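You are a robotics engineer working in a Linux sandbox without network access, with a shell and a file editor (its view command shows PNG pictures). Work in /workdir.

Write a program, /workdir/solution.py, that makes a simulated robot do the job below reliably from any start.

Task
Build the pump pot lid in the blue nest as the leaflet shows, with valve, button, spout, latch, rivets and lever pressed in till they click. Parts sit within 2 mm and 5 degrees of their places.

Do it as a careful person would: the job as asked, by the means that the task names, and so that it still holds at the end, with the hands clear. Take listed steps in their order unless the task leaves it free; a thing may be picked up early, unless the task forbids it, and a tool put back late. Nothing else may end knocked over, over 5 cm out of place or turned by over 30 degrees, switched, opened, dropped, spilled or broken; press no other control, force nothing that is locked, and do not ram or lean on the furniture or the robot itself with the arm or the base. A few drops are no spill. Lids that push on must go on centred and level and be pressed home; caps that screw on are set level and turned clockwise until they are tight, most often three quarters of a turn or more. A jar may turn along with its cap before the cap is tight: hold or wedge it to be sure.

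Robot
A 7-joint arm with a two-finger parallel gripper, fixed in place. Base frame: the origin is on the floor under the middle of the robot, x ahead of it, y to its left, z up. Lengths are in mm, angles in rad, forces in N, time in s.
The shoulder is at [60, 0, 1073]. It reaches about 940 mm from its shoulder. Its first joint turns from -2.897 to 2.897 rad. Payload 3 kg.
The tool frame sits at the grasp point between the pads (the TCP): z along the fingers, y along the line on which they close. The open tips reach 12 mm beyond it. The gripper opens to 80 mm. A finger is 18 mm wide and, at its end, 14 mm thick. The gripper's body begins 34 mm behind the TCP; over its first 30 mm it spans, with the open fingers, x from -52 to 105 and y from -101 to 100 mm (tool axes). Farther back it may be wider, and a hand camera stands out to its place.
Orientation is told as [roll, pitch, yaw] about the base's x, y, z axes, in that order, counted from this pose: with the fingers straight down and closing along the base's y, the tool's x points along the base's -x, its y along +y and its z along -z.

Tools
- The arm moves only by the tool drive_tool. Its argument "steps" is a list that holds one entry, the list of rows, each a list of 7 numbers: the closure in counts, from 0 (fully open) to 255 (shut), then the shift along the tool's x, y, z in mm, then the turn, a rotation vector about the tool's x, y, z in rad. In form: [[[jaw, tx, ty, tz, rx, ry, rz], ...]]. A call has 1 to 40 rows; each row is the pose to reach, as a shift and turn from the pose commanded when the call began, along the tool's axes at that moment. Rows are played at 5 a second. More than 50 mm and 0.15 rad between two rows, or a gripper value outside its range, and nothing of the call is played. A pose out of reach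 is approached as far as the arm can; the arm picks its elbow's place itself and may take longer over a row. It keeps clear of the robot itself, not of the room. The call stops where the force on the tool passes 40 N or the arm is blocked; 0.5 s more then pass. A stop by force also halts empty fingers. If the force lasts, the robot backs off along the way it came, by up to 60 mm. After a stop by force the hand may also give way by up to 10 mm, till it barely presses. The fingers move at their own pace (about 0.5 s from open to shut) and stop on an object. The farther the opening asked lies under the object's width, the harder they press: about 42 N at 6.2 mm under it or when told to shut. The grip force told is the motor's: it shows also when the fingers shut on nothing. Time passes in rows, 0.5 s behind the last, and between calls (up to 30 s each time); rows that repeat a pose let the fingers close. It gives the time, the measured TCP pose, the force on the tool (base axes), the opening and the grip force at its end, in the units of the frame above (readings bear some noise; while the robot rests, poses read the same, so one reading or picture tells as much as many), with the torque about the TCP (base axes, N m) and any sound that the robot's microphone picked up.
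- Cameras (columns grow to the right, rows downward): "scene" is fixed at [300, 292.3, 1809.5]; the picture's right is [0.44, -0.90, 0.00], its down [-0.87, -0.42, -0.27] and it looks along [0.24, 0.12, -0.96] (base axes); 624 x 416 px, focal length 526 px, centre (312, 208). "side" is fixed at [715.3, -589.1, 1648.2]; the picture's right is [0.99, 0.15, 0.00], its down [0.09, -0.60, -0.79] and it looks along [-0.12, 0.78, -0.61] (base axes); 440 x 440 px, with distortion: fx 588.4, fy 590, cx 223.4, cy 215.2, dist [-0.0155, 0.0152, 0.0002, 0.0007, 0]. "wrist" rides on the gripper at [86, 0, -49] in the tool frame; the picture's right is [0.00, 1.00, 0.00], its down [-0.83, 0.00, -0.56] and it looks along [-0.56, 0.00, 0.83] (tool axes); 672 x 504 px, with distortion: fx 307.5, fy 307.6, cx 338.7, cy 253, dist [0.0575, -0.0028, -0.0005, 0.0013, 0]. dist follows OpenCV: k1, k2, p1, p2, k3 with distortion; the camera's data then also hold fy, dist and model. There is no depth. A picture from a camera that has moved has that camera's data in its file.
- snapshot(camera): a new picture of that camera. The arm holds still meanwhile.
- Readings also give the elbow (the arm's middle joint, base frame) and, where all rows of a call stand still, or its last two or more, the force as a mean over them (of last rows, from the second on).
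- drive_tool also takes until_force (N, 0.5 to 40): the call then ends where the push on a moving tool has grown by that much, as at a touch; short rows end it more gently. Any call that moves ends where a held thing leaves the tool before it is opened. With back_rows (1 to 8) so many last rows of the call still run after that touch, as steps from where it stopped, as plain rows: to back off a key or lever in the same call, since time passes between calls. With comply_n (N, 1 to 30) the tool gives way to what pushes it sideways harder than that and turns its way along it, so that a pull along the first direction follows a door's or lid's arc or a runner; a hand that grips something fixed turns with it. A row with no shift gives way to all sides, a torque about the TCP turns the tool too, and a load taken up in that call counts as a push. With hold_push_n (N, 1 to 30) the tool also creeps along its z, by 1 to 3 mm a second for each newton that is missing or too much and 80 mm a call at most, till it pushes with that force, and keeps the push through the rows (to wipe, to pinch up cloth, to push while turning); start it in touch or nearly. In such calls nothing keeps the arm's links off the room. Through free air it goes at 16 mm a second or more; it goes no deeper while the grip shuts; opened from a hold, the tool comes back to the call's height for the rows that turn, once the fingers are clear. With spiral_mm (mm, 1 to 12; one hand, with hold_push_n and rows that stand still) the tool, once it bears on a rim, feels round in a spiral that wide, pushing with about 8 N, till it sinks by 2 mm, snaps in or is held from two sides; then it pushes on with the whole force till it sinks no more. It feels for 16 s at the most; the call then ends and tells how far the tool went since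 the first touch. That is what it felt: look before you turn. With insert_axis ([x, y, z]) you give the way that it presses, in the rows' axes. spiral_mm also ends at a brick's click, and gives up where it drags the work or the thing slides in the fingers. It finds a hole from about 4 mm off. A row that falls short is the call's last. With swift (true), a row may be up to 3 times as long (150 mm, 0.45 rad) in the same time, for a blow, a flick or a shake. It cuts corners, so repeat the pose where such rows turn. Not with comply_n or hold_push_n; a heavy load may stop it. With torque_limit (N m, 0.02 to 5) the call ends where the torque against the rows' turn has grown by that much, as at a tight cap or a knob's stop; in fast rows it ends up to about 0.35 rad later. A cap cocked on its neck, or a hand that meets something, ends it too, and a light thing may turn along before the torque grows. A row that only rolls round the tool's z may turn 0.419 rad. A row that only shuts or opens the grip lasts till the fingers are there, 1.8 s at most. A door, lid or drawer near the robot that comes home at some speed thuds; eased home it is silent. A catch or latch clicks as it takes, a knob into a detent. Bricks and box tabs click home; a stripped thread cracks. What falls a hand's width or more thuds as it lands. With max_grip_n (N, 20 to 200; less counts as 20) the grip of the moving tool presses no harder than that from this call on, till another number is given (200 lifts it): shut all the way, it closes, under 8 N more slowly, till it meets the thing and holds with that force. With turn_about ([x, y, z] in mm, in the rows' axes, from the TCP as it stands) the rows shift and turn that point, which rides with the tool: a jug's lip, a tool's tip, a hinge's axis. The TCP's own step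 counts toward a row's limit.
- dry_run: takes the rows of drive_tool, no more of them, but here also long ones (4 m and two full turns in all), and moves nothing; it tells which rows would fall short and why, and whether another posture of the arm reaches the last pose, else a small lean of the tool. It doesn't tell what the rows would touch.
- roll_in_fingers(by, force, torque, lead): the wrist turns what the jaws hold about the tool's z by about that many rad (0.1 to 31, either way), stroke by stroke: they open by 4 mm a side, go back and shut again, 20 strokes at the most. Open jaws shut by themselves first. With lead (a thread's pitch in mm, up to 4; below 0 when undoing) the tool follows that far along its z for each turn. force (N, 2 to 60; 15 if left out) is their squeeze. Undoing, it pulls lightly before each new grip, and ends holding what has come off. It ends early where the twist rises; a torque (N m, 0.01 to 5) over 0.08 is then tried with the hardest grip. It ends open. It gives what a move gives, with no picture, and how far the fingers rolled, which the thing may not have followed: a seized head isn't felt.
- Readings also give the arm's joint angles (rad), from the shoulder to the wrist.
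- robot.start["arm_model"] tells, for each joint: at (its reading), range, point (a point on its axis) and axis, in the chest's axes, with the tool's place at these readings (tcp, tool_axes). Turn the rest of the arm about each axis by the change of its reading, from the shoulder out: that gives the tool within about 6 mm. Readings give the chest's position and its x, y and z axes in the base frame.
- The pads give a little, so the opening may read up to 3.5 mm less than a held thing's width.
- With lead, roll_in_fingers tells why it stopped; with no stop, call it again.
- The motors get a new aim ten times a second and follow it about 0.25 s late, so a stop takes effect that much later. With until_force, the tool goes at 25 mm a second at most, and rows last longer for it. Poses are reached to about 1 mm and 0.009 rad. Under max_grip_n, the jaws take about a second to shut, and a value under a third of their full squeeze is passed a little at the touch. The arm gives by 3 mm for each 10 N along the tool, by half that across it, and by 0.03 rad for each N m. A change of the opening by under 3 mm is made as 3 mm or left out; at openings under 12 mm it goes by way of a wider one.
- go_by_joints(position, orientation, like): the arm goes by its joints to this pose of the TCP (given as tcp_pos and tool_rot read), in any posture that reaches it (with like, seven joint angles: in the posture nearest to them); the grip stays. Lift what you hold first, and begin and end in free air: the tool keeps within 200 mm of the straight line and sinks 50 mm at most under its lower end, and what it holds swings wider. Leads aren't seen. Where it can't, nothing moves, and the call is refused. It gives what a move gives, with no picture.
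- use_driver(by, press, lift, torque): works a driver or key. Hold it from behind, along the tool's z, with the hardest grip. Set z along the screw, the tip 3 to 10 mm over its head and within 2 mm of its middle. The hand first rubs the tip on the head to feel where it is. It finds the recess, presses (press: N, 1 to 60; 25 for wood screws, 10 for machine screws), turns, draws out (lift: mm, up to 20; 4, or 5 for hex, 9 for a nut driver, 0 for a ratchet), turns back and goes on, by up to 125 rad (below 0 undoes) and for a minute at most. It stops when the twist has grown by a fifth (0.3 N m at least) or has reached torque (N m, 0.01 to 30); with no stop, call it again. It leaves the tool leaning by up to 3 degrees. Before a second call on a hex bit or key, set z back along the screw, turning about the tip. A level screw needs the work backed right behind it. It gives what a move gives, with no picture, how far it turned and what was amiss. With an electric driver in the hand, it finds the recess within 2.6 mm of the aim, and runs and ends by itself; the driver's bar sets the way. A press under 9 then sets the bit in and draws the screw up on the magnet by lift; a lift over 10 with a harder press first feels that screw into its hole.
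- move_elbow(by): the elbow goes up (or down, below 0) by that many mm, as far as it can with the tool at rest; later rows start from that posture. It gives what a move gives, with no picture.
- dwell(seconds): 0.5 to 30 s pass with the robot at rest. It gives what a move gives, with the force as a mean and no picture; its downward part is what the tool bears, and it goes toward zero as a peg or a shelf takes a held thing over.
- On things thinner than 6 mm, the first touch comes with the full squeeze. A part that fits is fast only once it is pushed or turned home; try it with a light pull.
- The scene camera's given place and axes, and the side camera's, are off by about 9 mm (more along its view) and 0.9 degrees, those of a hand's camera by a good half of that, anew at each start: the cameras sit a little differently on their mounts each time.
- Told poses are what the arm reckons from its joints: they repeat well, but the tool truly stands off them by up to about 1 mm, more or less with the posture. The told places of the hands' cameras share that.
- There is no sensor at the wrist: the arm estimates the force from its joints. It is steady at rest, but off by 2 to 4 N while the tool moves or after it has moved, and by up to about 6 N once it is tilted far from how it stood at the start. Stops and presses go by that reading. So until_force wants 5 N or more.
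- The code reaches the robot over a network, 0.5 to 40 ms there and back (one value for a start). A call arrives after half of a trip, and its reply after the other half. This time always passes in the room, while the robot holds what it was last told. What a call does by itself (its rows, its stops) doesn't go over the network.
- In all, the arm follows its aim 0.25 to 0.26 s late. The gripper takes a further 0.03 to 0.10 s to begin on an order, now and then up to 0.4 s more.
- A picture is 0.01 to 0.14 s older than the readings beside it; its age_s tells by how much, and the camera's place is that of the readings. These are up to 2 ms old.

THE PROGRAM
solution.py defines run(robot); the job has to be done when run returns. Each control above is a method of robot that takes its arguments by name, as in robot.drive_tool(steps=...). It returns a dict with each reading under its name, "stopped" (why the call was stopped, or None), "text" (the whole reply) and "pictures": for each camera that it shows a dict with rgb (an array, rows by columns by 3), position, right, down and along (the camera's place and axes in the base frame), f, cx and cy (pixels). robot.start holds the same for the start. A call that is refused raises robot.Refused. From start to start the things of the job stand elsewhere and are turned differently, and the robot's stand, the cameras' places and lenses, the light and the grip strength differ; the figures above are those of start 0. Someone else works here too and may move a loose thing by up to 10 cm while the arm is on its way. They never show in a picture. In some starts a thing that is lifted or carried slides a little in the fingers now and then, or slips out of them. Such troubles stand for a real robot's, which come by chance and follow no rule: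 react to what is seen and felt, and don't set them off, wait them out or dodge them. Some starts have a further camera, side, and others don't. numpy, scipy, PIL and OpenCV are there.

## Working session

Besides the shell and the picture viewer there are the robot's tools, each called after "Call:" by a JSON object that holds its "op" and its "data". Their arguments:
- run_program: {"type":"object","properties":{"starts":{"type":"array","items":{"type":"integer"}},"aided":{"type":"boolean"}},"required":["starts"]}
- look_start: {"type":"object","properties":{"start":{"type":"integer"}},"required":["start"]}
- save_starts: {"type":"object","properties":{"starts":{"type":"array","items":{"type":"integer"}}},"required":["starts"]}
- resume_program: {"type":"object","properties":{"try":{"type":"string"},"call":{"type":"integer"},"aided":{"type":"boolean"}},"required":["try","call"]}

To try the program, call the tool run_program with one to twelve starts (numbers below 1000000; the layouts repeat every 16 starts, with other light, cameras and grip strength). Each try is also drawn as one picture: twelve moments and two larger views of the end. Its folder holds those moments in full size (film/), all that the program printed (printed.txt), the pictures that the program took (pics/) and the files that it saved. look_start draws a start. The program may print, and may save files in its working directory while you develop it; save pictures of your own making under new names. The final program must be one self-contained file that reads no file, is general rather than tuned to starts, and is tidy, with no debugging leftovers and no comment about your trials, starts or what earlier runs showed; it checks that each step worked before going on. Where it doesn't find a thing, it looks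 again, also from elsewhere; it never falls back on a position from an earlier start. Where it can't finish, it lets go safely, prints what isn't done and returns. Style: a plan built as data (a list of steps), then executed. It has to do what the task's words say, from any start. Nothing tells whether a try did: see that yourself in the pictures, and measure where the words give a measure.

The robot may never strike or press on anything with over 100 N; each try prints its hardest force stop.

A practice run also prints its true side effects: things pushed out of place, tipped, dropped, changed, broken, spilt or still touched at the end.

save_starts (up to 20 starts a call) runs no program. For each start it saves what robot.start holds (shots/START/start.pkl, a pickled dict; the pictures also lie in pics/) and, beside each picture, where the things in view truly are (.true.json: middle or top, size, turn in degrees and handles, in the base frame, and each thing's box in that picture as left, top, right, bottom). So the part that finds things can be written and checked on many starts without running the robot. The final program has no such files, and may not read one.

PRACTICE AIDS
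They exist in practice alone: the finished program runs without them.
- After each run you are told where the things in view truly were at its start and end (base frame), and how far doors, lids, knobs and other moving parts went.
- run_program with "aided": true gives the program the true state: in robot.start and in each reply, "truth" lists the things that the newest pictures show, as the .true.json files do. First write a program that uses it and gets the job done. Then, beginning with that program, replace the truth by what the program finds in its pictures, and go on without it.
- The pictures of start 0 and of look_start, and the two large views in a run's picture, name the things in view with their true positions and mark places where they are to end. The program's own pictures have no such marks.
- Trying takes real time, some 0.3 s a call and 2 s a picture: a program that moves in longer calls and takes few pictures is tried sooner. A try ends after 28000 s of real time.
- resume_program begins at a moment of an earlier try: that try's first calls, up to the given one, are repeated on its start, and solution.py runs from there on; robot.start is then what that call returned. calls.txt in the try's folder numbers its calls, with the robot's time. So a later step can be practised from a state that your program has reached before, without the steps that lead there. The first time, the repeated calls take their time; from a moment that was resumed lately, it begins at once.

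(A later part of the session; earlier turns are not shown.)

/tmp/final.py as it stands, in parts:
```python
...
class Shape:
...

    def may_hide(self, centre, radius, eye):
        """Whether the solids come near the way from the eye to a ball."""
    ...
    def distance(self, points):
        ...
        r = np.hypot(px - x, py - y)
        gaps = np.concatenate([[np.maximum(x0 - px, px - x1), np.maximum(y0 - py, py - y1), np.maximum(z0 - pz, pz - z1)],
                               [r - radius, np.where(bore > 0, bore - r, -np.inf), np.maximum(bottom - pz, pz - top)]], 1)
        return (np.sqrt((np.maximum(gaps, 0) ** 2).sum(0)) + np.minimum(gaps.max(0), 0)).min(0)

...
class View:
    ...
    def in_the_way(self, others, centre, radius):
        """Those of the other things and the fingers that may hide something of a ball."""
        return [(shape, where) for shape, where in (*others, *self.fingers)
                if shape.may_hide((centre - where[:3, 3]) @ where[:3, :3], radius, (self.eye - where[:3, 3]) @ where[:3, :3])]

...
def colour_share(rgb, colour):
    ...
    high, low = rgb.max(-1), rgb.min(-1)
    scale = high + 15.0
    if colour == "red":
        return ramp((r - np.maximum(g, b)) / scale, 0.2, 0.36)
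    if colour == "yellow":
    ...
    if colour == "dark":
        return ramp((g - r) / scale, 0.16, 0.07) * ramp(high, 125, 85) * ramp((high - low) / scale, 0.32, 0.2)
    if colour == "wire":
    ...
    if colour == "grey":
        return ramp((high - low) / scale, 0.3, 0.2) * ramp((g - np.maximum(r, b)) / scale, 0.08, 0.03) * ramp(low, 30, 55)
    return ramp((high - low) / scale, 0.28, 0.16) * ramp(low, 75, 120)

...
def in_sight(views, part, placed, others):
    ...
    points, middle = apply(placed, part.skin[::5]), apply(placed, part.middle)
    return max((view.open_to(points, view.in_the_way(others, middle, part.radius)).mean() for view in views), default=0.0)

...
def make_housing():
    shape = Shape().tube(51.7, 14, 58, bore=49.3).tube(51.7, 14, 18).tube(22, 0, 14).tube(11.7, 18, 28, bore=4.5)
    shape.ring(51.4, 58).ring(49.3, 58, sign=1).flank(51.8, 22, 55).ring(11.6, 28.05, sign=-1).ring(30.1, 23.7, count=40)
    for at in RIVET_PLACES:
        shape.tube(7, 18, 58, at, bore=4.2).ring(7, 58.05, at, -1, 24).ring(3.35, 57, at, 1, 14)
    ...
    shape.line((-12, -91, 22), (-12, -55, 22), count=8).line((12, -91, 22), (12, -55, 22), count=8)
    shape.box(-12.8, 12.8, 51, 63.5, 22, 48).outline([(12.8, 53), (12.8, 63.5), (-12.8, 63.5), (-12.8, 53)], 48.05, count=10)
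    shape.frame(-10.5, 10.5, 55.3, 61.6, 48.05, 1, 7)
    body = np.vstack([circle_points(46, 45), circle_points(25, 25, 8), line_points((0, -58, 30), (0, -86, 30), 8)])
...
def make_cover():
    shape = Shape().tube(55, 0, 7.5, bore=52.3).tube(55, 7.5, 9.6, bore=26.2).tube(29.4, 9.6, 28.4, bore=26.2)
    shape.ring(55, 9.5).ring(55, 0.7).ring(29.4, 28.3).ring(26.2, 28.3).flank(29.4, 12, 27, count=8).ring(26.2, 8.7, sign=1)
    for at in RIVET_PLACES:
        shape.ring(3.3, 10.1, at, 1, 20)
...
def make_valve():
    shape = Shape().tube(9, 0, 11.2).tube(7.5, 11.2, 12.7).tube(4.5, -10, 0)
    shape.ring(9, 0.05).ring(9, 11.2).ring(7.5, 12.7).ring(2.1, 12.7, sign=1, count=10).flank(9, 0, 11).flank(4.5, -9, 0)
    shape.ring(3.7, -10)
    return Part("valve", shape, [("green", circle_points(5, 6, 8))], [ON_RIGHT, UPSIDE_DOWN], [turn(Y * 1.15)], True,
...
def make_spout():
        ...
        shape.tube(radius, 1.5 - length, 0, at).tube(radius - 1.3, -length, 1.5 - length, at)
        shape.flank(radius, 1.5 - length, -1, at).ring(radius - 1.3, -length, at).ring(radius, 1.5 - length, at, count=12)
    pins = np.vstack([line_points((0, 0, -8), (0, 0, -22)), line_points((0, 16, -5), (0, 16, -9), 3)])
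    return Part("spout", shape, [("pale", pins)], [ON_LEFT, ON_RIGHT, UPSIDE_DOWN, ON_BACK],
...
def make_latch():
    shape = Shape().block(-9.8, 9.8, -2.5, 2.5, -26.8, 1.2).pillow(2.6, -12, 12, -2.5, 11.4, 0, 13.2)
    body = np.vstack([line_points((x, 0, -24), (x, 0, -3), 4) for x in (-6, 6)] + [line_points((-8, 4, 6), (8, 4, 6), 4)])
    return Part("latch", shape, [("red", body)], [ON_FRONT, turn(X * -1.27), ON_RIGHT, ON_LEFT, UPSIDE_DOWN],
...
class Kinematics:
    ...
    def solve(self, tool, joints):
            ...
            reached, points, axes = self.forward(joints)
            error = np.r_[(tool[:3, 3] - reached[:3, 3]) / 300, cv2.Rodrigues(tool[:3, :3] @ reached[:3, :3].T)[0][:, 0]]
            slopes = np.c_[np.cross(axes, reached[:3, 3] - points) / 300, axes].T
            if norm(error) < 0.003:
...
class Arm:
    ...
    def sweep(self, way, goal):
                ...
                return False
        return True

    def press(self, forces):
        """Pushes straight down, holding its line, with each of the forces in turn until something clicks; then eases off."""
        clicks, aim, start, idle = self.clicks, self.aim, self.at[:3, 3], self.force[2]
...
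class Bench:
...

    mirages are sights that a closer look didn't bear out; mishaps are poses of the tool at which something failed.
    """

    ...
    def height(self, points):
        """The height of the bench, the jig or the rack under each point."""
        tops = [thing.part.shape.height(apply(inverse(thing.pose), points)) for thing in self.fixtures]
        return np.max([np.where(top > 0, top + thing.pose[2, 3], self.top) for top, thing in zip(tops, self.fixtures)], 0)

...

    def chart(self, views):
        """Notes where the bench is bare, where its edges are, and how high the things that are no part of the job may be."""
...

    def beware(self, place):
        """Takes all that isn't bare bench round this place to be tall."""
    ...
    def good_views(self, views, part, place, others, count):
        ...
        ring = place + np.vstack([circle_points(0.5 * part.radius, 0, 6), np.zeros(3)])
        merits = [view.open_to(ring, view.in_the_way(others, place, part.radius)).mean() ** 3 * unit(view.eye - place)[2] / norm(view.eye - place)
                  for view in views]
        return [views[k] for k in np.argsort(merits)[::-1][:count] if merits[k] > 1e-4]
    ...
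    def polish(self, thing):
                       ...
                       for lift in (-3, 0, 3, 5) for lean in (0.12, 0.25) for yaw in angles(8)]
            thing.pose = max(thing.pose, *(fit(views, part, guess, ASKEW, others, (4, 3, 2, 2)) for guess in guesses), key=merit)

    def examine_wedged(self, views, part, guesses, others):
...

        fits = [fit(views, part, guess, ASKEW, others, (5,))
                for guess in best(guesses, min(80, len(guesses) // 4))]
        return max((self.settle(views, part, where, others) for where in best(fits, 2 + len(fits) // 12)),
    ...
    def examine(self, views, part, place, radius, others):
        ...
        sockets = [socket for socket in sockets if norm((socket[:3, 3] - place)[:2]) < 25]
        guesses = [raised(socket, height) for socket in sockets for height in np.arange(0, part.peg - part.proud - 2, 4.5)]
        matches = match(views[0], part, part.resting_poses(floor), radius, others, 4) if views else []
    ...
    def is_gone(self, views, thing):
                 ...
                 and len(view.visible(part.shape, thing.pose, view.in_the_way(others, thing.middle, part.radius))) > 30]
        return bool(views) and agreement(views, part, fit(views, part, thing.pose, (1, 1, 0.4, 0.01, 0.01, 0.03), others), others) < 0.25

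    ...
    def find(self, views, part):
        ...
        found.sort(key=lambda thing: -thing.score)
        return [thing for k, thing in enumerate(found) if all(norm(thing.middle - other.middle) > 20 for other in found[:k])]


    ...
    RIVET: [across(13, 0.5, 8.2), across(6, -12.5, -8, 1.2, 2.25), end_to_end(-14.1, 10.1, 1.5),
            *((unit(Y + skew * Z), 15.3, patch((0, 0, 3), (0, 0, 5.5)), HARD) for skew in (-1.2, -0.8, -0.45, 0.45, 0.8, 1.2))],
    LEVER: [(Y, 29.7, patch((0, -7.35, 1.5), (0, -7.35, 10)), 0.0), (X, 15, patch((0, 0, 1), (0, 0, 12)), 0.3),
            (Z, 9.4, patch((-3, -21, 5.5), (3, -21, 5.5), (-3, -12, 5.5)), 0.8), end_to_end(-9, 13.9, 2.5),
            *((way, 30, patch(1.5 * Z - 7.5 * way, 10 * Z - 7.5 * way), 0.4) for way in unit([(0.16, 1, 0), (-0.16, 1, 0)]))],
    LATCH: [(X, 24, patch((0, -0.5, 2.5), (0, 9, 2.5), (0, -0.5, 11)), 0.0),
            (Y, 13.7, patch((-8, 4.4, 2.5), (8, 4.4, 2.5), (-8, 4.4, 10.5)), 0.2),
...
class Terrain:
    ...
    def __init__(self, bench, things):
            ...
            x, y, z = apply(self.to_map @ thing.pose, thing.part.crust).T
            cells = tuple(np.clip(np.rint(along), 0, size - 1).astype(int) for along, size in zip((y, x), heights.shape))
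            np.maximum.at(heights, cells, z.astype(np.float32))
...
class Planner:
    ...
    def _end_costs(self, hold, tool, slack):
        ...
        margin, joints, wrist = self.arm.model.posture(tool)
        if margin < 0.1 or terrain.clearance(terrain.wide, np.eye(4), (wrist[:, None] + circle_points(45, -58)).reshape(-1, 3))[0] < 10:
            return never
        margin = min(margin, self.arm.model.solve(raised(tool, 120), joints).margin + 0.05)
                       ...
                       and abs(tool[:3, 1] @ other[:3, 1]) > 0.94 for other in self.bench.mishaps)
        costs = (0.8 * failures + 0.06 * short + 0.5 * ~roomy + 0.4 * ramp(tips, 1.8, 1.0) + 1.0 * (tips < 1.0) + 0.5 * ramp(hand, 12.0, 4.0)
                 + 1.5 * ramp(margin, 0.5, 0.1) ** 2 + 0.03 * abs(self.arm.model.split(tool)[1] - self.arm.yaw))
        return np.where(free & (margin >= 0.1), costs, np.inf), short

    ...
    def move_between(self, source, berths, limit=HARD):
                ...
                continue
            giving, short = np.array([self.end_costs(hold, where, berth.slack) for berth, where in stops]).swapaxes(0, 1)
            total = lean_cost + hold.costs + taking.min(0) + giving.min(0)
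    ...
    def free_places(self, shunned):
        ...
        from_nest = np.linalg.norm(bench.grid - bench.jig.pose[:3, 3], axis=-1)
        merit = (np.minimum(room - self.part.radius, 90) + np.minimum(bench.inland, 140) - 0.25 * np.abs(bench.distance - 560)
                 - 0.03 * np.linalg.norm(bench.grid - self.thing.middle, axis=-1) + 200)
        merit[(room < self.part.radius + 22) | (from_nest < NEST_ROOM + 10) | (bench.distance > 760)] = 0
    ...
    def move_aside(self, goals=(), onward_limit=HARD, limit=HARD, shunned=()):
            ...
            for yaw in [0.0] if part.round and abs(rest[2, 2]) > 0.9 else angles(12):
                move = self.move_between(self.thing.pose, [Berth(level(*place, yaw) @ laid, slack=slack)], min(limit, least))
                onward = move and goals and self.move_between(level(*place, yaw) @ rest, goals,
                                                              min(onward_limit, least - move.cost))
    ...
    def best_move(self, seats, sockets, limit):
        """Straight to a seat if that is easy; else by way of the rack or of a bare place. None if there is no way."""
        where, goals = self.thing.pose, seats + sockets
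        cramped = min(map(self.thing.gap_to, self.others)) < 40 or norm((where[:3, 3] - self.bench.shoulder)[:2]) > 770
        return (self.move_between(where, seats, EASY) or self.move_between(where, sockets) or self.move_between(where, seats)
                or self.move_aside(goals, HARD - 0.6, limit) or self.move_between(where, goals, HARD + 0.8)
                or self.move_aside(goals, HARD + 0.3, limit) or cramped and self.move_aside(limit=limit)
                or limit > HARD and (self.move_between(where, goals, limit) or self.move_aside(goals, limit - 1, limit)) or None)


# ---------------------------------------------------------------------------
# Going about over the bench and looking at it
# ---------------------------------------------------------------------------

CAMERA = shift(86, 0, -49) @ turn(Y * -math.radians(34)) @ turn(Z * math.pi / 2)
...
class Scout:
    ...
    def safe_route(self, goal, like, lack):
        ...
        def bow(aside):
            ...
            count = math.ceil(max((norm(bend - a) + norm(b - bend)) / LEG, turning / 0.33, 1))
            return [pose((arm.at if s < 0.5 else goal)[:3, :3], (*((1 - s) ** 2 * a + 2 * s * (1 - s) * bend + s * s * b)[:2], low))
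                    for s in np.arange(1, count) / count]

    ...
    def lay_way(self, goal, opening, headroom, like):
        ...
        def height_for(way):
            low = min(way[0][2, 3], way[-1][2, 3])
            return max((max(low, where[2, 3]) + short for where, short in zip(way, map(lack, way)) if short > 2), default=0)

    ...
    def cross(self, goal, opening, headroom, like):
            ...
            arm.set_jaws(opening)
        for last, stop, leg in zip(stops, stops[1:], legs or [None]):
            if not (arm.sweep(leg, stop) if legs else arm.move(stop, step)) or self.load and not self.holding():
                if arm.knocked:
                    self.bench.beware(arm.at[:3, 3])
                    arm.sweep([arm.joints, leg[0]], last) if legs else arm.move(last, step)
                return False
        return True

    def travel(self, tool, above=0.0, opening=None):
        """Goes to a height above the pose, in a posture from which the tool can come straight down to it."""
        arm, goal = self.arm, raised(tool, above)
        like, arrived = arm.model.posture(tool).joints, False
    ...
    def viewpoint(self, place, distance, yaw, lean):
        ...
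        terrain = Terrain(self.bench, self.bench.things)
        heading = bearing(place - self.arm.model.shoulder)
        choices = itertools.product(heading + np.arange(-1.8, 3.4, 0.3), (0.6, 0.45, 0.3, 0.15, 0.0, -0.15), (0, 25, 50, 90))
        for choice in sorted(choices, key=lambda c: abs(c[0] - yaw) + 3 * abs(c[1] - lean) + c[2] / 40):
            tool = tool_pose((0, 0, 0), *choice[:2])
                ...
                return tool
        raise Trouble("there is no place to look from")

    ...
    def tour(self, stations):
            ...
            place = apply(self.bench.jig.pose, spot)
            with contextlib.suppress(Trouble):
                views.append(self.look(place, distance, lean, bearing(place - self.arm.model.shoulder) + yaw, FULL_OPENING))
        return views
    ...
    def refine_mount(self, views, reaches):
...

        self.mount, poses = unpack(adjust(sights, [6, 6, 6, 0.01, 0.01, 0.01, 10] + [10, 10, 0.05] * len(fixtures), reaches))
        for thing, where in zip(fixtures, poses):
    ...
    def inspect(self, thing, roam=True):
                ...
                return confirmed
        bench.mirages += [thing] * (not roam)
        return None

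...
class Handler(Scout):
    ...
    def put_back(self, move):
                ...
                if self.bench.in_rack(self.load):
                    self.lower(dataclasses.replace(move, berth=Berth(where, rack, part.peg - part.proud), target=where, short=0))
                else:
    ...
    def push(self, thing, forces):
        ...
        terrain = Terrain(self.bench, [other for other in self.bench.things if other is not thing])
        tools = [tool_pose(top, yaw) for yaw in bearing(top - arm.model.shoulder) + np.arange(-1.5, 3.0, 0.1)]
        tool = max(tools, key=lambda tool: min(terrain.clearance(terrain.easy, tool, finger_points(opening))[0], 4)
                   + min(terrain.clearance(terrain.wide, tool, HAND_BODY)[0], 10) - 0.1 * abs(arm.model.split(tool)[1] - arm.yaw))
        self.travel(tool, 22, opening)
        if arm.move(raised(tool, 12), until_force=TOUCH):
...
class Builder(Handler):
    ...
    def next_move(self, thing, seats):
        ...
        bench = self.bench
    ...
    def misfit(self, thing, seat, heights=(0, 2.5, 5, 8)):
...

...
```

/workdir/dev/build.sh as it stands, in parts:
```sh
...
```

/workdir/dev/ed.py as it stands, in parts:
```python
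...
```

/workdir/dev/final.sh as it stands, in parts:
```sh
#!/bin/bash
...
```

```bash
cd /workdir/dev; mkdir -p bak/c8; cp p*.py bak/c8/; cat > /tmp/e.py <<'E'
import sys; sys.path.insert(0,'/workdir/dev')
from ed import *
f='p20_shape.py'
between(f,'        gaps = np.concatenate([[np.maximum(x0','        return (np.sqrt((np.max','''        off_boxes = [np.maximum(x0 - px, px - x1), np.maximum(y0 - py, py - y1), np.maximum(z0 - pz, pz - z1)]
        off_tubes = [r - radius, np.where(bore > 0, bore - r, -np.inf), np.maximum(bottom - pz, pz - top)]
        gaps = np.concatenate([off_boxes, off_tubes], 1)
''')
f='p30_view.py'
sub(f,'''        return [(shape, where) for shape, where in (*others, *self.fingers)
                if shape.may_hide((centre - where[:3, 3]) @ where[:3, :3], radius, (self.eye - where[:3, 3]) @ where[:3, :3])]''',
'''        ends = np.array([centre, self.eye])
        return [(shape, where) for shape, where in (*others, *self.fingers)
                if shape.may_hide(*(ends - where[:3, 3]) @ where[:3, :3], radius)]''')
sub('p20_shape.py','def may_hide(self, centre, radius, eye):','def may_hide(self, centre, eye, radius):')
sub(f,'''        return ramp((high - low) / scale, 0.3, 0.2) * ramp((g - np.maximum(r, b)) / scale, 0.08, 0.03) * ramp(low, 30, 55)
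    return ramp((high - low) / scale, 0.28, 0.16) * ramp(low, 75, 120)''','''        return ramp(vivid, 0.3, 0.2) * ramp((g - np.maximum(r, b)) / scale, 0.08, 0.03) * ramp(low, 30, 55)
    return ramp(vivid, 0.28, 0.16) * ramp(low, 75, 120)''')
sub(f,'ramp(high, 125, 85) * ramp((high - low) / scale, 0.32, 0.2)','ramp(high, 125, 85) * ramp(vivid, 0.32, 0.2)')
sub(f,'''    scale = high + 15.0
''','''    scale = high + 15.0
    vivid = (high - low) / scale
''')
sub(f,'''    return max((view.open_to(points, view.in_the_way(others, middle, part.radius)).mean() for view in views), default=0.0)''',
'''    shares = [view.open_to(points, view.in_the_way(others, middle, part.radius)).mean() for view in views]
    return max(shares, default=0.0)''')
f='p40_parts.py'
sub(f,'''    shape.ring(51.4, 58).ring(49.3, 58, sign=1).flank(51.8, 22, 55).ring(11.6, 28.05, sign=-1).ring(30.1, 23.7, count=40)''',
'''    shape.ring(51.4, 58).ring(49.3, 58, sign=1).flank(51.8, 22, 55)
    shape.ring(11.6, 28.05, sign=-1).ring(30.1, 23.7, count=40)''')
sub(f,'''    shape.box(-12.8, 12.8, 51, 63.5, 22, 48).outline([(12.8, 53), (12.8, 63.5), (-12.8, 63.5), (-12.8, 53)], 48.05, count=10)
    shape.frame(-10.5, 10.5, 55.3, 61.6, 48.05, 1, 7)''','''    shape.outline([(12.8, 53), (12.8, 63.5), (-12.8, 63.5), (-12.8, 53)], 48.05, count=10)
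    shape.box(-12.8, 12.8, 51, 63.5, 22, 48).frame(-10.5, 10.5, 55.3, 61.6, 48.05, 1, 7)''')
sub(f,'''.ring(26.2, 28.3).flank(29.4, 12, 27, count=8).ring(26.2, 8.7, sign=1)''','''.ring(26.2, 28.3)
    shape.flank(29.4, 12, 27, count=8).ring(26.2, 8.7, sign=1)''')
sub(f,'''.ring(2.1, 12.7, sign=1, count=10).flank(9, 0, 11).flank(4.5, -9, 0)
    shape.ring(3.7, -10)''','''.ring(2.1, 12.7, sign=1, count=10)
    shape.flank(9, 0, 11).flank(4.5, -9, 0).ring(3.7, -10)''')
sub(f,'''        shape.flank(radius, 1.5 - length, -1, at).ring(radius - 1.3, -length, at).ring(radius, 1.5 - length, at, count=12)''',
'''        shape.flank(radius, 1.5 - length, -1, at)
        shape.ring(radius - 1.3, -length, at).ring(radius, 1.5 - length, at, count=12)''')
sub(f,'''    body = np.vstack([line_points((x, 0, -24), (x, 0, -3), 4) for x in (-6, 6)] + [line_points((-8, 4, 6), (8, 4, 6), 4)])''',
'''    blade = [line_points((x, 0, -24), (x, 0, -3), 4) for x in (-6, 6)]
    body = np.vstack([*blade, line_points((-8, 4, 6), (8, 4, 6), 4)])''')
f='p50_arm.py'
sub(f,'''            error = np.r_[(tool[:3, 3] - reached[:3, 3]) / 300, cv2.Rodrigues(tool[:3, :3] @ reached[:3, :3].T)[0][:, 0]]
''','''            swing = cv2.Rodrigues(tool[:3, :3] @ reached[:3, :3].T)[0][:, 0]
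            error = np.r_[(tool[:3, 3] - reached[:3, 3]) / 300, swing]
''')
sub(f,'"""Pushes straight down, holding its line, with each of the forces in turn until something clicks; then eases off."""','"""Pushes straight down with each of the forces in turn until something clicks; then eases off."""')
f='p60_bench.py'
sub(f,'''        tops = [thing.part.shape.height(apply(inverse(thing.pose), points)) for thing in self.fixtures]
        return np.max([np.where(top > 0, top + thing.pose[2, 3], self.top) for top, thing in zip(tops, self.fixtures)], 0)''',
'''        tops = [(thing.part.shape.height(apply(inverse(thing.pose), points)), thing) for thing in self.fixtures]
        return np.max([np.where(top > 0, top + thing.pose[2, 3], self.top) for top, thing in tops], 0)''')
between(f,'    def chart(self, views):','    def beware(','''    def bare_cells(self, views):
        """The cells of the jig's own bench that hold nothing but things of the job."""
        shares, weights = self.plan_of(views, "bench", 0.0, self.solids())
        bare = cv2.medianBlur(((shares > 0.5) & (weights > 0.05)).any(0).astype(np.uint8), 5)
        unseen = (weights < 0.05).all(0)
        for thing in self.things:
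            bare |= self.footprint(thing, 8) | self.footprint(thing, 90) & unseen
        _, labels = cv2.connectedComponents(cv2.morphologyEx(bare, cv2.MORPH_OPEN, disc(5)))
        joined = labels == labels[self.cells(self.jig.middle)]
        return cv2.morphologyEx(joined.astype(np.uint8), cv2.MORPH_CLOSE, disc(5))

    def chart(self, views):
        """Draws the maps of the bench from these views."""
        bare = self.bare_cells(views)
        depth = depth_in(np.pad(bare, 40) == 0)[40:-40, 40:-40]
        wide = cv2.dilate(cv2.erode(bare, disc(25), borderValue=0), disc(25))
        beyond = depth_in(depth < 70) < 80
        whole = cv2.fillConvexPoly(0 * bare, cv2.convexHull(cv2.findNonZero(wide)), 1)
        self.area = ~beyond & (whole > 0) & (self.distance < REACH)
        self.room, self.inland = (depth_in(np.pad(mask, 1))[1:-1, 1:-1] for mask in (bare, whole))
        behind_open_bench = np.maximum.accumulate(cv2.dilate((self.room > 75).astype(np.uint8), disc(60)))
        in_a_bay = np.maximum.accumulate(wide) & np.maximum.accumulate(wide[::-1])[::-1]
        at_the_ends = (self.flat[..., 1] < LEAFLET_FOOT) & (np.abs(self.flat[..., 0]) > OUTLYING)
        upright = np.maximum(depth - 15, 0) * at_the_ends
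        taken = behind_open_bench | in_a_bay
        taken = (taken | cv2.dilate(taken & (upright > 3), disc(100))) & (bare == 0)
        self.foreign = np.minimum(15 + 1.6 * depth + 10 * upright, TALL) * taken
        self.foreign[:, [0, -1]] = TALL

''')
sub(f,'''    mirages are sights that a closer look didn't bear out; mishaps are poses of the tool at which something failed.
''','''    The maps tell for each cell: area, whether parts are sought there; room, how far the bare bench goes on round it;
    inland, how far off the bench's edge is; foreign, how high a thing that is no part of the job may be.
    mirages are sights that a closer look didn't bear out; mishaps are poses of the tool at which something failed.
''')
sub(f,'''        merits = [view.open_to(ring, view.in_the_way(others, place, part.radius)).mean() ** 3 * unit(view.eye - place)[2] / norm(view.eye - place)
                  for view in views]''','''        merits = [view.open_to(ring, view.in_the_way(others, place, part.radius)).mean() ** 3
                  * unit(view.eye - place)[2] / norm(view.eye - place) for view in views]''')
sub(f,'''            thing.pose = max(thing.pose, *(fit(views, part, guess, ASKEW, others, (4, 3, 2, 2)) for guess in guesses), key=merit)''',
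'''            fits = [fit(views, part, guess, ASKEW, others, (4, 3, 2, 2)) for guess in guesses]
            thing.pose = max(thing.pose, *fits, key=merit)''')
sub(f,'''        guesses = [raised(socket, height) for socket in sockets for height in np.arange(0, part.peg - part.proud - 2, 4.5)]''',
'''        heights = np.arange(0, part.peg - part.proud - 2, 4.5)
        guesses = [raised(socket, height) for socket in sockets for height in heights]''')
sub(f,'''        return bool(views) and agreement(views, part, fit(views, part, thing.pose, (1, 1, 0.4, 0.01, 0.01, 0.03), others), others) < 0.25''',
'''        if not views:
            return False
        seen = fit(views, part, thing.pose, (1, 1, 0.4, 0.01, 0.01, 0.03), others)
        return agreement(views, part, seen, others) < 0.25''')
sub(f,'''        return [thing for k, thing in enumerate(found) if all(norm(thing.middle - other.middle) > 20 for other in found[:k])]''',
'''        return [thing for k, thing in enumerate(found)
                if all(norm(thing.middle - other.middle) > 20 for other in found[:k])]''')
sub(f,'''        fits = [fit(views, part, guess, ASKEW, others, (5,))
                for guess in best(guesses, min(80, len(guesses) // 4))]''','''        fits = [fit(views, part, guess, ASKEW, others, (5,)) for guess in best(guesses, min(80, len(guesses) // 4))]''')
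f='p70_plan.py'
sub(f,'''            *((unit(Y + skew * Z), 15.3, patch((0, 0, 3), (0, 0, 5.5)), HARD) for skew in (-1.2, -0.8, -0.45, 0.45, 0.8, 1.2))],''',
'''            *((unit(Y + skew * Z), 15.3, patch((0, 0, 3), (0, 0, 5.5)), HARD)
              for skew in (-1.2, -0.8, -0.45, 0.45, 0.8, 1.2))],''')
sub(f,'''            *((way, 30, patch(1.5 * Z - 7.5 * way, 10 * Z - 7.5 * way), 0.4) for way in unit([(0.16, 1, 0), (-0.16, 1, 0)]))],''',
'''            *((way, 30, patch(1.5 * Z - 7.5 * way, 10 * Z - 7.5 * way), 0.4)
              for way in unit([(0.16, 1, 0), (-0.16, 1, 0)]))],''')
sub(f,'''            cells = tuple(np.clip(np.rint(along), 0, size - 1).astype(int) for along, size in zip((y, x), heights.shape))''',
'''            cells = tuple(np.clip(np.rint(at), 0, size - 1).astype(int) for at, size in zip((y, x), heights.shape))''')
sub(f,'''        if margin < 0.1 or terrain.clearance(terrain.wide, np.eye(4), (wrist[:, None] + circle_points(45, -58)).reshape(-1, 3))[0] < 10:
''','''        under_wrist = (wrist[:, None] + circle_points(45, -58)).reshape(-1, 3)
        if margin < 0.1 or terrain.clearance(terrain.wide, np.eye(4), under_wrist)[0] < 10:
''')
between(f,'        costs = (0.8 * failures','        return np.where(free &','''        tightness = 0.5 * ~roomy + 0.4 * ramp(tips, 1.8, 1.0) + 1.0 * (tips < 1.0) + 0.5 * ramp(hand, 12.0, 4.0)
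        strain = 1.5 * ramp(margin, 0.5, 0.1) ** 2 + 0.03 * abs(self.arm.model.split(tool)[1] - self.arm.yaw)
        costs = 0.8 * failures + 0.06 * short + tightness + strain
''')
sub(f,'''            giving, short = np.array([self.end_costs(hold, where, berth.slack) for berth, where in stops]).swapaxes(0, 1)''',
'''            giving, short = np.stack([self.end_costs(hold, where, berth.slack) for berth, where in stops], 1)''')
sub(f,'''        merit = (np.minimum(room - self.part.radius, 90) + np.minimum(bench.inland, 140) - 0.25 * np.abs(bench.distance - 560)
                 - 0.03 * np.linalg.norm(bench.grid - self.thing.middle, axis=-1) + 200)''',
'''        bother = 0.25 * np.abs(bench.distance - 560) + 0.03 * np.linalg.norm(bench.grid - self.thing.middle, axis=-1)
        merit = 200 + np.minimum(room - self.part.radius, 90) + np.minimum(bench.inland, 140) - bother''')
sub(f,'''                move = self.move_between(self.thing.pose, [Berth(level(*place, yaw) @ laid, slack=slack)], min(limit, least))
''','''                berth = Berth(level(*place, yaw) @ laid, slack=slack)
                move = self.move_between(self.thing.pose, [berth], min(limit, least))
''')
between(f,'        where, goals = self.thing.pose, seats + sockets',None,'''        where, goals = self.thing.pose, seats + sockets
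        cramped = min(map(self.thing.gap_to, self.others)) < 40
        far_out = norm((where[:3, 3] - self.bench.shoulder)[:2]) > 770
        move = (self.move_between(where, seats, EASY) or self.move_between(where, sockets)
                or self.move_between(where, seats) or self.move_aside(goals, HARD - 0.6, limit)
                or self.move_between(where, goals, HARD + 0.8) or self.move_aside(goals, HARD + 0.3, limit))
        if move is None and (cramped or far_out):
            move = self.move_aside(limit=limit)
        if move is None and limit > HARD:
            move = self.move_between(where, goals, limit) or self.move_aside(goals, limit - 1, limit)
        return move
''')
f='p80_scout.py'
sub(f,'''            return [pose((arm.at if s < 0.5 else goal)[:3, :3], (*((1 - s) ** 2 * a + 2 * s * (1 - s) * bend + s * s * b)[:2], low))
                    for s in np.arange(1, count) / count]''','''            places = {s: (1 - s) ** 2 * a + 2 * s * (1 - s) * bend + s * s * b for s in np.arange(1, count) / count}
            return [pose((arm.at if s < 0.5 else goal)[:3, :3], (x, y, low)) for s, (x, y, _) in places.items()]''')
sub(f,'''            return max((max(low, where[2, 3]) + short for where, short in zip(way, map(lack, way)) if short > 2), default=0)''',
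'''            needs = [max(low, where[2, 3]) + short for where, short in zip(way, map(lack, way)) if short > 2]
            return max(needs, default=0)''')
between(f,'        for last, stop, leg in zip(stops, stops[1:]','        return True\n\n    def travel','''        for last, stop, leg in zip(stops, stops[1:], legs or [None]):
            arrived = arm.sweep(leg, stop) if legs else arm.move(stop, step)
            if arm.knocked:
                self.bench.beware(arm.at[:3, 3])
                if legs:
                    arm.sweep([arm.joints, leg[0]], last)
                else:
                    arm.move(last, step)
            if not arrived or self.load and not self.holding():
                return False
''')
between(f,'        choices = itertools.product(heading','        raise Trouble("there is no place to look','''        yaws, leans = heading + np.arange(-1.8, 3.4, 0.3), (0.6, 0.45, 0.3, 0.15, 0.0, -0.15)
        choices = itertools.product(yaws, leans, (0, 25, 50, 90))
        for *turns, farther in sorted(choices, key=lambda c: abs(c[0] - yaw) + 3 * abs(c[1] - lean) + c[2] / 40):
            tool = tool_pose((0, 0, 0), *turns)
            tool = shift(place - apply(tool @ CAMERA, Z * (distance + farther))) @ tool
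            is_clear = terrain.hand_clearance(tool, round(self.arm.opening)) > HEADROOM
            if is_clear and self.arm.model.posture(tool).margin > 0.25:
                return tool
''')
sub(f,'''            with contextlib.suppress(Trouble):
                views.append(self.look(place, distance, lean, bearing(place - self.arm.model.shoulder) + yaw, FULL_OPENING))''',
'''            heading = bearing(place - self.arm.model.shoulder)
            with contextlib.suppress(Trouble):
                views.append(self.look(place, distance, lean, heading + yaw, FULL_OPENING))''')
sub(f,'''        self.mount, poses = unpack(adjust(sights, [6, 6, 6, 0.01, 0.01, 0.01, 10] + [10, 10, 0.05] * len(fixtures), reaches))''',
'''        spread = [6, 6, 6, 0.01, 0.01, 0.01, 10] + [10, 10, 0.05] * len(fixtures)
        self.mount, poses = unpack(adjust(sights, spread, reaches))''')
sub(f,'''np.set_printoptions(suppress=True, linewidth=200)  #dbg
''','''np.set_printoptions(suppress=True, linewidth=200)  #dbg
''')
sub(f,'''        bench.mirages += [thing] * (not roam)
''','''        if not roam:
            bench.mirages.append(thing)
''')
f='p85_worker.py'
sub(f,'''                    self.lower(dataclasses.replace(move, berth=Berth(where, rack, part.peg - part.proud), target=where, short=0))''',
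'''                    socket = Berth(where, rack, part.peg - part.proud)
                    self.lower(dataclasses.replace(move, berth=socket, target=where, short=0))''')
between(f,'        tools = [tool_pose(top, yaw) for yaw','        self.travel(tool, 22, opening)','''
        def ease(tool):
            fingers = terrain.clearance(terrain.easy, tool, finger_points(opening))[0]
            hand = terrain.clearance(terrain.wide, tool, HAND_BODY)[0]
            return min(fingers, 4) + min(hand, 10) - 0.1 * abs(arm.model.split(tool)[1] - arm.yaw)

        heading = bearing(top - arm.model.shoulder)
        tool = max((tool_pose(top, heading + yaw) for yaw in np.arange(-1.5, 3.0, 0.1)), key=ease)
''')
sub(f,'"""What to move next, and how: the thing toward a seat or the rack, or first a neighbour that hinders the hand."""','"""What to move next, and how: the thing toward a seat or the rack, or first a neighbour that is in the way."""')
sub(f,'"""Looks for the thing at these heights over its seat. Gives how far it is beside and above it, and its match."""','"""Looks for the thing at these heights over its seat: how far is it beside and above that, and how sure?"""')
sub(f,'''        thing.pose = level(*thing.pose[:2, 3], seat.pose[2, 3], bearing((seat if step.part.round else thing).pose[:3, 0]))
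        bench.parts.remove(thing)
        bench.fixtures.append(thing)
        self.clicked += [thing] * step.clicks
''','''        yaw = bearing((seat if step.part.round else thing).pose[:3, 0])
        thing.pose = level(*thing.pose[:2, 3], seat.pose[2, 3], yaw)
        bench.parts.remove(thing)
        bench.fixtures.append(thing)
        if step.clicks:
            self.clicked.append(thing)
''')
E
python /tmp/e.py && ./final.sh /tmp/final.py; grep -n "may_hide" p*.py
```

```text
2317 lines
p20_shape.py:107:    def may_hide(self, centre, eye, radius):
p30_view.py:71:                if shape.may_hide(*(ends - where[:3, 3]) @ where[:3, :3], radius)]
```

```bash
cd /workdir/dev; export OMP_NUM_THREADS=1; python - <<'E'
from ed import *
sub('p85_worker.py','"""Looks for the thing at these heights over its seat: how far is it beside and above that, and how sure?"""','"""Looks for the thing at these heights over its seat; gives its offset sideways and upward, and its match."""')
E
./final.sh /tmp/final.py; ./build.sh; timeout 500 python f1.py 025_start41 2>&1 | tail -30
```

```text
2317 lines
2370 ../solution.py
spo 6 legs 0.3s lim 0.49 maxleg 0.46 67 falls [25, 28, 27, 21, 20, 21, 21]
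spo 11 legs 0.5s lim 0.89 maxleg 0.33 83 falls [20, 22, 38, 60, 82, 79, 72, 68, 63, 63, 64, 50]
lat 8 legs 0.4s lim 0.37 maxleg 0.49 69 falls [66, 65, 68, 65, 58, 51, 50, 51, 51]
riv 11 legs 0.3s lim 0.51 maxleg 0.32 55 falls [20, 20, 27, 29, 43, 43, 43, 26, 27, 27, 20, 20]
riv 8 legs 0.2s lim 0.88 maxleg 0.44 71 falls [20, 20, 21, 25, 41, 50, 49, 50, 50]
riv 3 legs 0.2s lim 0.71 maxleg 0.41 47 falls [20, 20, 20, 20]
riv 12 legs 0.3s lim 0.59 maxleg 0.47 68 falls [20, 21, 21, 22, 23, 30, 58, 57, 57, 56, 60, 61, 61]
riv 9 legs 0.3s lim 0.41 maxleg 0.51 54 falls [47, 55, 69, 87, 87, 83, 80, 71, 66, 64]
hou 7 legs 0.3s lim 0.80 maxleg 0.51 58 falls [20, 21, 21, 20, 20, 42, 44, 47]
val 4 legs 0.2s lim 0.75 maxleg 0.26 68 falls [50, 50, 78, 90, 90]
spr 8 legs 0.2s lim 0.99 maxleg 0.15 82 falls [20, 20, 20, 20, 20, 29, 90, 91, 91]
bel 4 legs 0.3s lim 0.57 maxleg 0.27 70 falls [20, 28, 89, 89, 90]
but 6 legs 0.2s lim 0.90 maxleg 0.16 70 falls [20, 20, 20, 33, 90, 90, 91]
lat 8 legs 0.2s lim 0.82 maxleg 0.13 70 falls [50, 50, 29, 29, 29, 29, 38, 90, 90]
spo 7 legs 0.2s lim 0.78 maxleg 0.14 76 falls [50, 50, 50, 64, 64, 64, 70, 70]
cov 10 legs 0.2s lim 0.87 maxleg 0.41 85 falls [20, 20, 20, 20, 21, 21, 21, 46, 112, 113, 113]
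riv 5 legs 0.2s lim 0.62 maxleg 0.14 55 falls [50, 50, 51, 78, 97, 97]
riv 14 legs 0.3s lim 0.61 maxleg 0.12 59 falls [50, 50, 50, 40, 41, 43, 43, 43, 42, 42, 42, 42, 78, 97, 97]
riv 5 legs 0.3s lim 0.52 maxleg 0.20 73 falls [50, 61, 61, 51, 97, 97]
lev 4 legs 0.2s lim 0.77 maxleg 0.11 74 falls [50, 50, 50, 102, 102]
```

Call:
{"op": "run_program", "data": {"starts": [52,53,56,59,60,61], "aided": true}}

```text
start 52: the program ran to its end; ended at 1338 s after 896 calls; force stops 0; side effects: none; picture: runs/026_start52/film.png
truly, at the start (base frame, mm): black lid housing middle [412.0, 657.0, 779.0], turned -43.0 degrees; large steel spring middle [181.0, 550.0, 766.0], turned -27.0 degrees; white pump bellows middle [297.0, 501.0, 770.0], turned -67.0 degrees; blue lid cover middle [686.0, 383.0, 764.0], turned 4.0 degrees; green air valve middle [529.0, 282.0, 781.0], turned -45.0 degrees; grey pump button middle [271.0, 592.0, 764.0], turned 134.0 degrees; chrome spout middle [352.0, 337.0, 761.0], turned 33.0 degrees; red thumb latch middle [619.0, 257.0, 757.0], turned 23.0 degrees; white push rivet middle [595.0, 539.0, 756.0], turned -1.0 degrees; white push rivet middle [405.0, 456.0, 764.0], turned -139.0 degrees; white push rivet middle [672.0, 190.0, 756.0], turned -37.0 degrees; yellow lock lever middle [559.0, 250.0, 783.0], turned -45.0 degrees
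truly, at the end (base frame, mm): black lid housing middle [461.0, 447.0, 791.0], turned -46.0 degrees; large steel spring middle [470.0, 456.0, 796.0], turned -89.0 degrees; white pump bellows middle [471.0, 457.0, 800.0], turned -71.0 degrees; blue lid cover middle [471.0, 457.0, 827.0], turned -45.0 degrees; green air valve middle [471.0, 456.0, 792.0], turned -68.0 degrees; grey pump button middle [471.0, 457.0, 828.0], turned 129.0 degrees; chrome spout middle [418.0, 405.0, 794.0], turned -45.0 degrees; red thumb latch middle [515.0, 500.0, 809.0], turned -46.0 degrees; white push rivet middle [557.0, 197.0, 778.0], turned -86.0 degrees; white push rivet middle [501.0, 253.0, 778.0], turned 152.0 degrees; yellow lock lever middle [559.0, 250.0, 783.0], turned -45.0 degrees; leaflet middle [693.0, 694.0, 883.0], turned -49.0 degrees
Trying again, as the rivet slipped out.
Trying again, as the spring slipped out.
Trying again, as the cover slipped out.
Stopped, as there is no way to take the rivet. Not done: rivet, rivet, rivet, lever.

start 53: the program ran to its end; ended at 1183 s after 817 calls; force stops 0; side effects: none; picture: runs/026_start53/film.png
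truly, at the start (base frame, mm): black lid housing middle [313.0, 623.0, 779.0], turned 45.0 degrees; large steel spring middle [160.0, 668.0, 766.0], turned 106.0 degrees; white pump bellows middle [254.0, 766.0, 770.0], turned 103.0 degrees; blue lid cover middle [718.0, 382.0, 764.0], turned 114.0 degrees; green air valve middle [564.0, 317.0, 781.0], turned -45.0 degrees; grey pump button middle [469.0, 613.0, 764.0], turned 117.0 degrees; chrome spout middle [366.0, 420.0, 761.0], turned 133.0 degrees; red thumb latch middle [558.0, 174.0, 757.0], turned -64.0 degrees; white push rivet middle [632.0, 602.0, 756.0], turned -47.0 degrees; white push rivet middle [643.0, 114.0, 756.0], turned 63.0 degrees; white push rivet middle [746.0, 222.0, 756.0], turned 122.0 degrees; yellow lock lever middle [595.0, 285.0, 783.0], turned -45.0 degrees
truly, at the end (base frame, mm): black lid housing middle [496.0, 481.0, 791.0], turned -46.0 degrees; large steel spring middle [507.0, 491.0, 796.0], turned 123.0 degrees; white pump bellows middle [506.0, 490.0, 800.0], turned 157.0 degrees; blue lid cover middle [506.0, 490.0, 827.0], turned -47.0 degrees; green air valve middle [506.0, 491.0, 792.0], turned -87.0 degrees; grey pump button middle [506.0, 490.0, 828.0], turned -67.0 degrees; chrome spout middle [453.0, 440.0, 794.0], turned -47.0 degrees; red thumb latch middle [551.0, 534.0, 809.0], turned -46.0 degrees; white push rivet middle [477.0, 521.0, 822.0], turned -70.0 degrees; white push rivet middle [494.0, 450.0, 822.0], turned -38.0 degrees; white push rivet middle [547.0, 501.0, 822.0], turned 138.0 degrees; yellow lock lever middle [529.0, 455.0, 827.0], turned -48.0 degrees; leaflet middle [752.0, 699.0, 883.0], turned -48.0 degrees
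The lid is built.

start 56: the program ran to its end; ended at 1186 s after 932 calls; force stops 0; side effects: none; picture: runs/026_start56/film.png
truly, at the start (base frame, mm): black lid housing middle [260.0, 722.0, 779.0], turned 114.0 degrees; large steel spring middle [246.0, 526.0, 766.0], turned -98.0 degrees; white pump bellows middle [149.0, 554.0, 770.0], turned 20.0 degrees; blue lid cover middle [578.0, 449.0, 764.0], turned 73.0 degrees; green air valve middle [458.0, 352.0, 781.0], turned -45.0 degrees; grey pump button middle [118.0, 653.0, 764.0], turned 77.0 degrees; chrome spout middle [273.0, 435.0, 761.0], turned 110.0 degrees; red thumb latch middle [424.0, 253.0, 757.0], turned 65.0 degrees; white push rivet middle [589.0, 179.0, 756.0], turned 53.0 degrees; white push rivet middle [324.0, 523.0, 764.0], turned 16.0 degrees; white push rivet middle [650.0, 260.0, 756.0], turned 53.0 degrees; yellow lock lever middle [488.0, 320.0, 783.0], turned -45.0 degrees
truly, at the end (base frame, mm): black lid housing middle [391.0, 517.0, 791.0], turned -45.0 degrees; large steel spring middle [400.0, 526.0, 796.0], turned -103.0 degrees; white pump bellows middle [400.0, 527.0, 800.0], turned 15.0 degrees; blue lid cover middle [400.0, 527.0, 827.0], turned -44.0 degrees; green air valve middle [400.0, 527.0, 792.0], turned -26.0 degrees; grey pump button middle [400.0, 527.0, 828.0], turned 73.0 degrees; chrome spout middle [348.0, 475.0, 794.0], turned -45.0 degrees; red thumb latch middle [444.0, 571.0, 809.0], turned -45.0 degrees; white push rivet middle [389.0, 486.0, 822.0], turned 36.0 degrees; white push rivet middle [441.0, 538.0, 822.0], turned -96.0 degrees; white push rivet middle [370.0, 556.0, 822.0], turned -140.0 degrees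; yellow lock lever middle [425.0, 492.0, 827.0], turned -44.0 degrees; leaflet middle [617.0, 713.0, 883.0], turned -45.0 degrees
Trying again, as the spout slipped out.
Trying again, as the latch slipped out.
Trying again, as the rivet slipped out.
The lid is built.

start 59: the program ran to its end; ended at 1317 s after 900 calls; force stops 0; side effects: none; picture: runs/026_start59/film.png
truly, at the start (base frame, mm): black lid housing middle [153.0, 774.0, 779.0], turned -15.0 degrees; large steel spring middle [368.0, 737.0, 766.0], turned -105.0 degrees; white pump bellows middle [278.0, 630.0, 770.0], turned -28.0 degrees; blue lid cover middle [693.0, 404.0, 764.0], turned -73.0 degrees; green air valve middle [493.0, 388.0, 781.0], turned -45.0 degrees; grey pump button middle [311.0, 458.0, 764.0], turned 105.0 degrees; chrome spout middle [543.0, 442.0, 761.0], turned 76.0 degrees; red thumb latch middle [549.0, 553.0, 757.0], turned -3.0 degrees; white push rivet middle [593.0, 362.0, 756.0], turned 98.0 degrees; white push rivet middle [450.0, 270.0, 756.0], turned -88.0 degrees; white push rivet middle [507.0, 517.0, 756.0], turned -171.0 degrees; yellow lock lever middle [524.0, 356.0, 783.0], turned -45.0 degrees
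truly, at the end (base frame, mm): black lid housing middle [425.0, 552.0, 791.0], turned -45.0 degrees; large steel spring middle [436.0, 561.0, 796.0], turned -69.0 degrees; white pump bellows middle [434.0, 562.0, 800.0], turned -34.0 degrees; blue lid cover middle [435.0, 561.0, 827.0], turned -44.0 degrees; green air valve middle [435.0, 561.0, 792.0], turned 92.0 degrees; grey pump button middle [434.0, 562.0, 828.0], turned 79.0 degrees; chrome spout middle [383.0, 510.0, 794.0], turned -45.0 degrees; red thumb latch middle [479.0, 606.0, 809.0], turned -45.0 degrees; white push rivet middle [522.0, 303.0, 778.0], turned -76.0 degrees; white push rivet middle [413.0, 406.0, 762.0], turned -53.0 degrees; white push rivet middle [475.0, 572.0, 822.0], turned -159.0 degrees; yellow lock lever middle [524.0, 356.0, 783.0], turned -45.0 degrees; leaflet middle [673.0, 776.0, 883.0], turned -39.0 degrees
Trying again, as the valve slipped out.
Trying again, as the valve slipped out.
Trying again, as the rivet slipped out.
Stopped, as there is no way to take the rivet. Not done: rivet, rivet, lever.

start 60: the program ran to its end; ended at 1023 s after 833 calls; force stops 0; side effects: none; picture: runs/026_start60/film.png
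truly, at the start (base frame, mm): black lid housing middle [485.0, 678.0, 779.0], turned 102.0 degrees; large steel spring middle [416.0, 461.0, 766.0], turned 70.0 degrees; white pump bellows middle [191.0, 650.0, 770.0], turned 174.0 degrees; blue lid cover middle [717.0, 484.0, 764.0], turned 66.0 degrees; green air valve middle [599.0, 352.0, 781.0], turned -45.0 degrees; grey pump button middle [316.0, 544.0, 764.0], turned -119.0 degrees; chrome spout middle [482.0, 335.0, 761.0], turned 112.0 degrees; red thumb latch middle [813.0, 337.0, 757.0], turned -60.0 degrees; white push rivet middle [501.0, 398.0, 756.0], turned -135.0 degrees; white push rivet middle [573.0, 429.0, 756.0], turned -78.0 degrees; white push rivet middle [631.0, 375.0, 756.0], turned -155.0 degrees; yellow lock lever middle [630.0, 320.0, 783.0], turned -45.0 degrees
truly, at the end (base frame, mm): black lid housing middle [531.0, 517.0, 791.0], turned -44.0 degrees; large steel spring middle [539.0, 527.0, 796.0], turned 114.0 degrees; white pump bellows middle [540.0, 527.0, 800.0], turned -171.0 degrees; blue lid cover middle [540.0, 527.0, 827.0], turned -44.0 degrees; green air valve middle [540.0, 527.0, 792.0], turned -18.0 degrees; grey pump button middle [540.0, 527.0, 828.0], turned -124.0 degrees; chrome spout middle [489.0, 474.0, 794.0], turned -44.0 degrees; red thumb latch middle [584.0, 572.0, 809.0], turned -44.0 degrees; white push rivet middle [530.0, 486.0, 822.0], turned -169.0 degrees; white push rivet middle [581.0, 538.0, 822.0], turned -116.0 degrees; white push rivet middle [510.0, 556.0, 822.0], turned -125.0 degrees; yellow lock lever middle [565.0, 492.0, 827.0], turned -45.0 degrees; leaflet middle [755.0, 745.0, 883.0], turned -46.0 degrees
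The lid is built.

start 61: the program ran to its end; ended at 1358 s after 1048 calls; force stops 0; side effects: none; picture: runs/026_start61/film.png
truly, at the start (base frame, mm): black lid housing middle [765.0, 230.0, 779.0], turned -95.0 degrees; large steel spring middle [510.0, -27.0, 766.0], turned 106.0 degrees; white pump bellows middle [574.0, 218.0, 770.0], turned 155.0 degrees; blue lid cover middle [741.0, -84.0, 764.0], turned 149.0 degrees; green air valve middle [623.0, -75.0, 781.0], turned -90.0 degrees; grey pump button middle [823.0, 86.0, 764.0], turned 66.0 degrees; chrome spout middle [701.0, 89.0, 771.0], turned 82.0 degrees; red thumb latch middle [649.0, -303.0, 757.0], turned -7.0 degrees; white push rivet middle [551.0, -120.0, 756.0], turned 94.0 degrees; white push rivet middle [675.0, -249.0, 756.0], turned -10.0 degrees; white push rivet middle [838.0, -42.0, 756.0], turned 85.0 degrees; yellow lock lever middle [622.0, -119.0, 783.0], turned -90.0 degrees
truly, at the end (base frame, mm): black lid housing middle [692.0, 90.0, 791.0], turned -90.0 degrees; large steel spring middle [705.0, 90.0, 796.0], turned 106.0 degrees; white pump bellows middle [706.0, 90.0, 800.0], turned 166.0 degrees; blue lid cover middle [705.0, 89.0, 827.0], turned -90.0 degrees; green air valve middle [705.0, 90.0, 792.0], turned -90.0 degrees; grey pump button middle [706.0, 90.0, 828.0], turned 78.0 degrees; chrome spout middle [632.0, 90.0, 794.0], turned -90.0 degrees; red thumb latch middle [768.0, 90.0, 809.0], turned -90.0 degrees; white push rivet middle [669.0, 69.0, 822.0], turned 141.0 degrees; white push rivet middle [741.0, 69.0, 822.0], turned -149.0 degrees; white push rivet middle [705.0, 132.0, 822.0], turned -170.0 degrees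; yellow lock lever middle [698.0, 47.0, 827.0], turned -90.0 degrees; leaflet middle [999.0, 99.0, 883.0], turned -97.0 degrees
Trying again, as the latch doesn't go in.
The lid is built.
```

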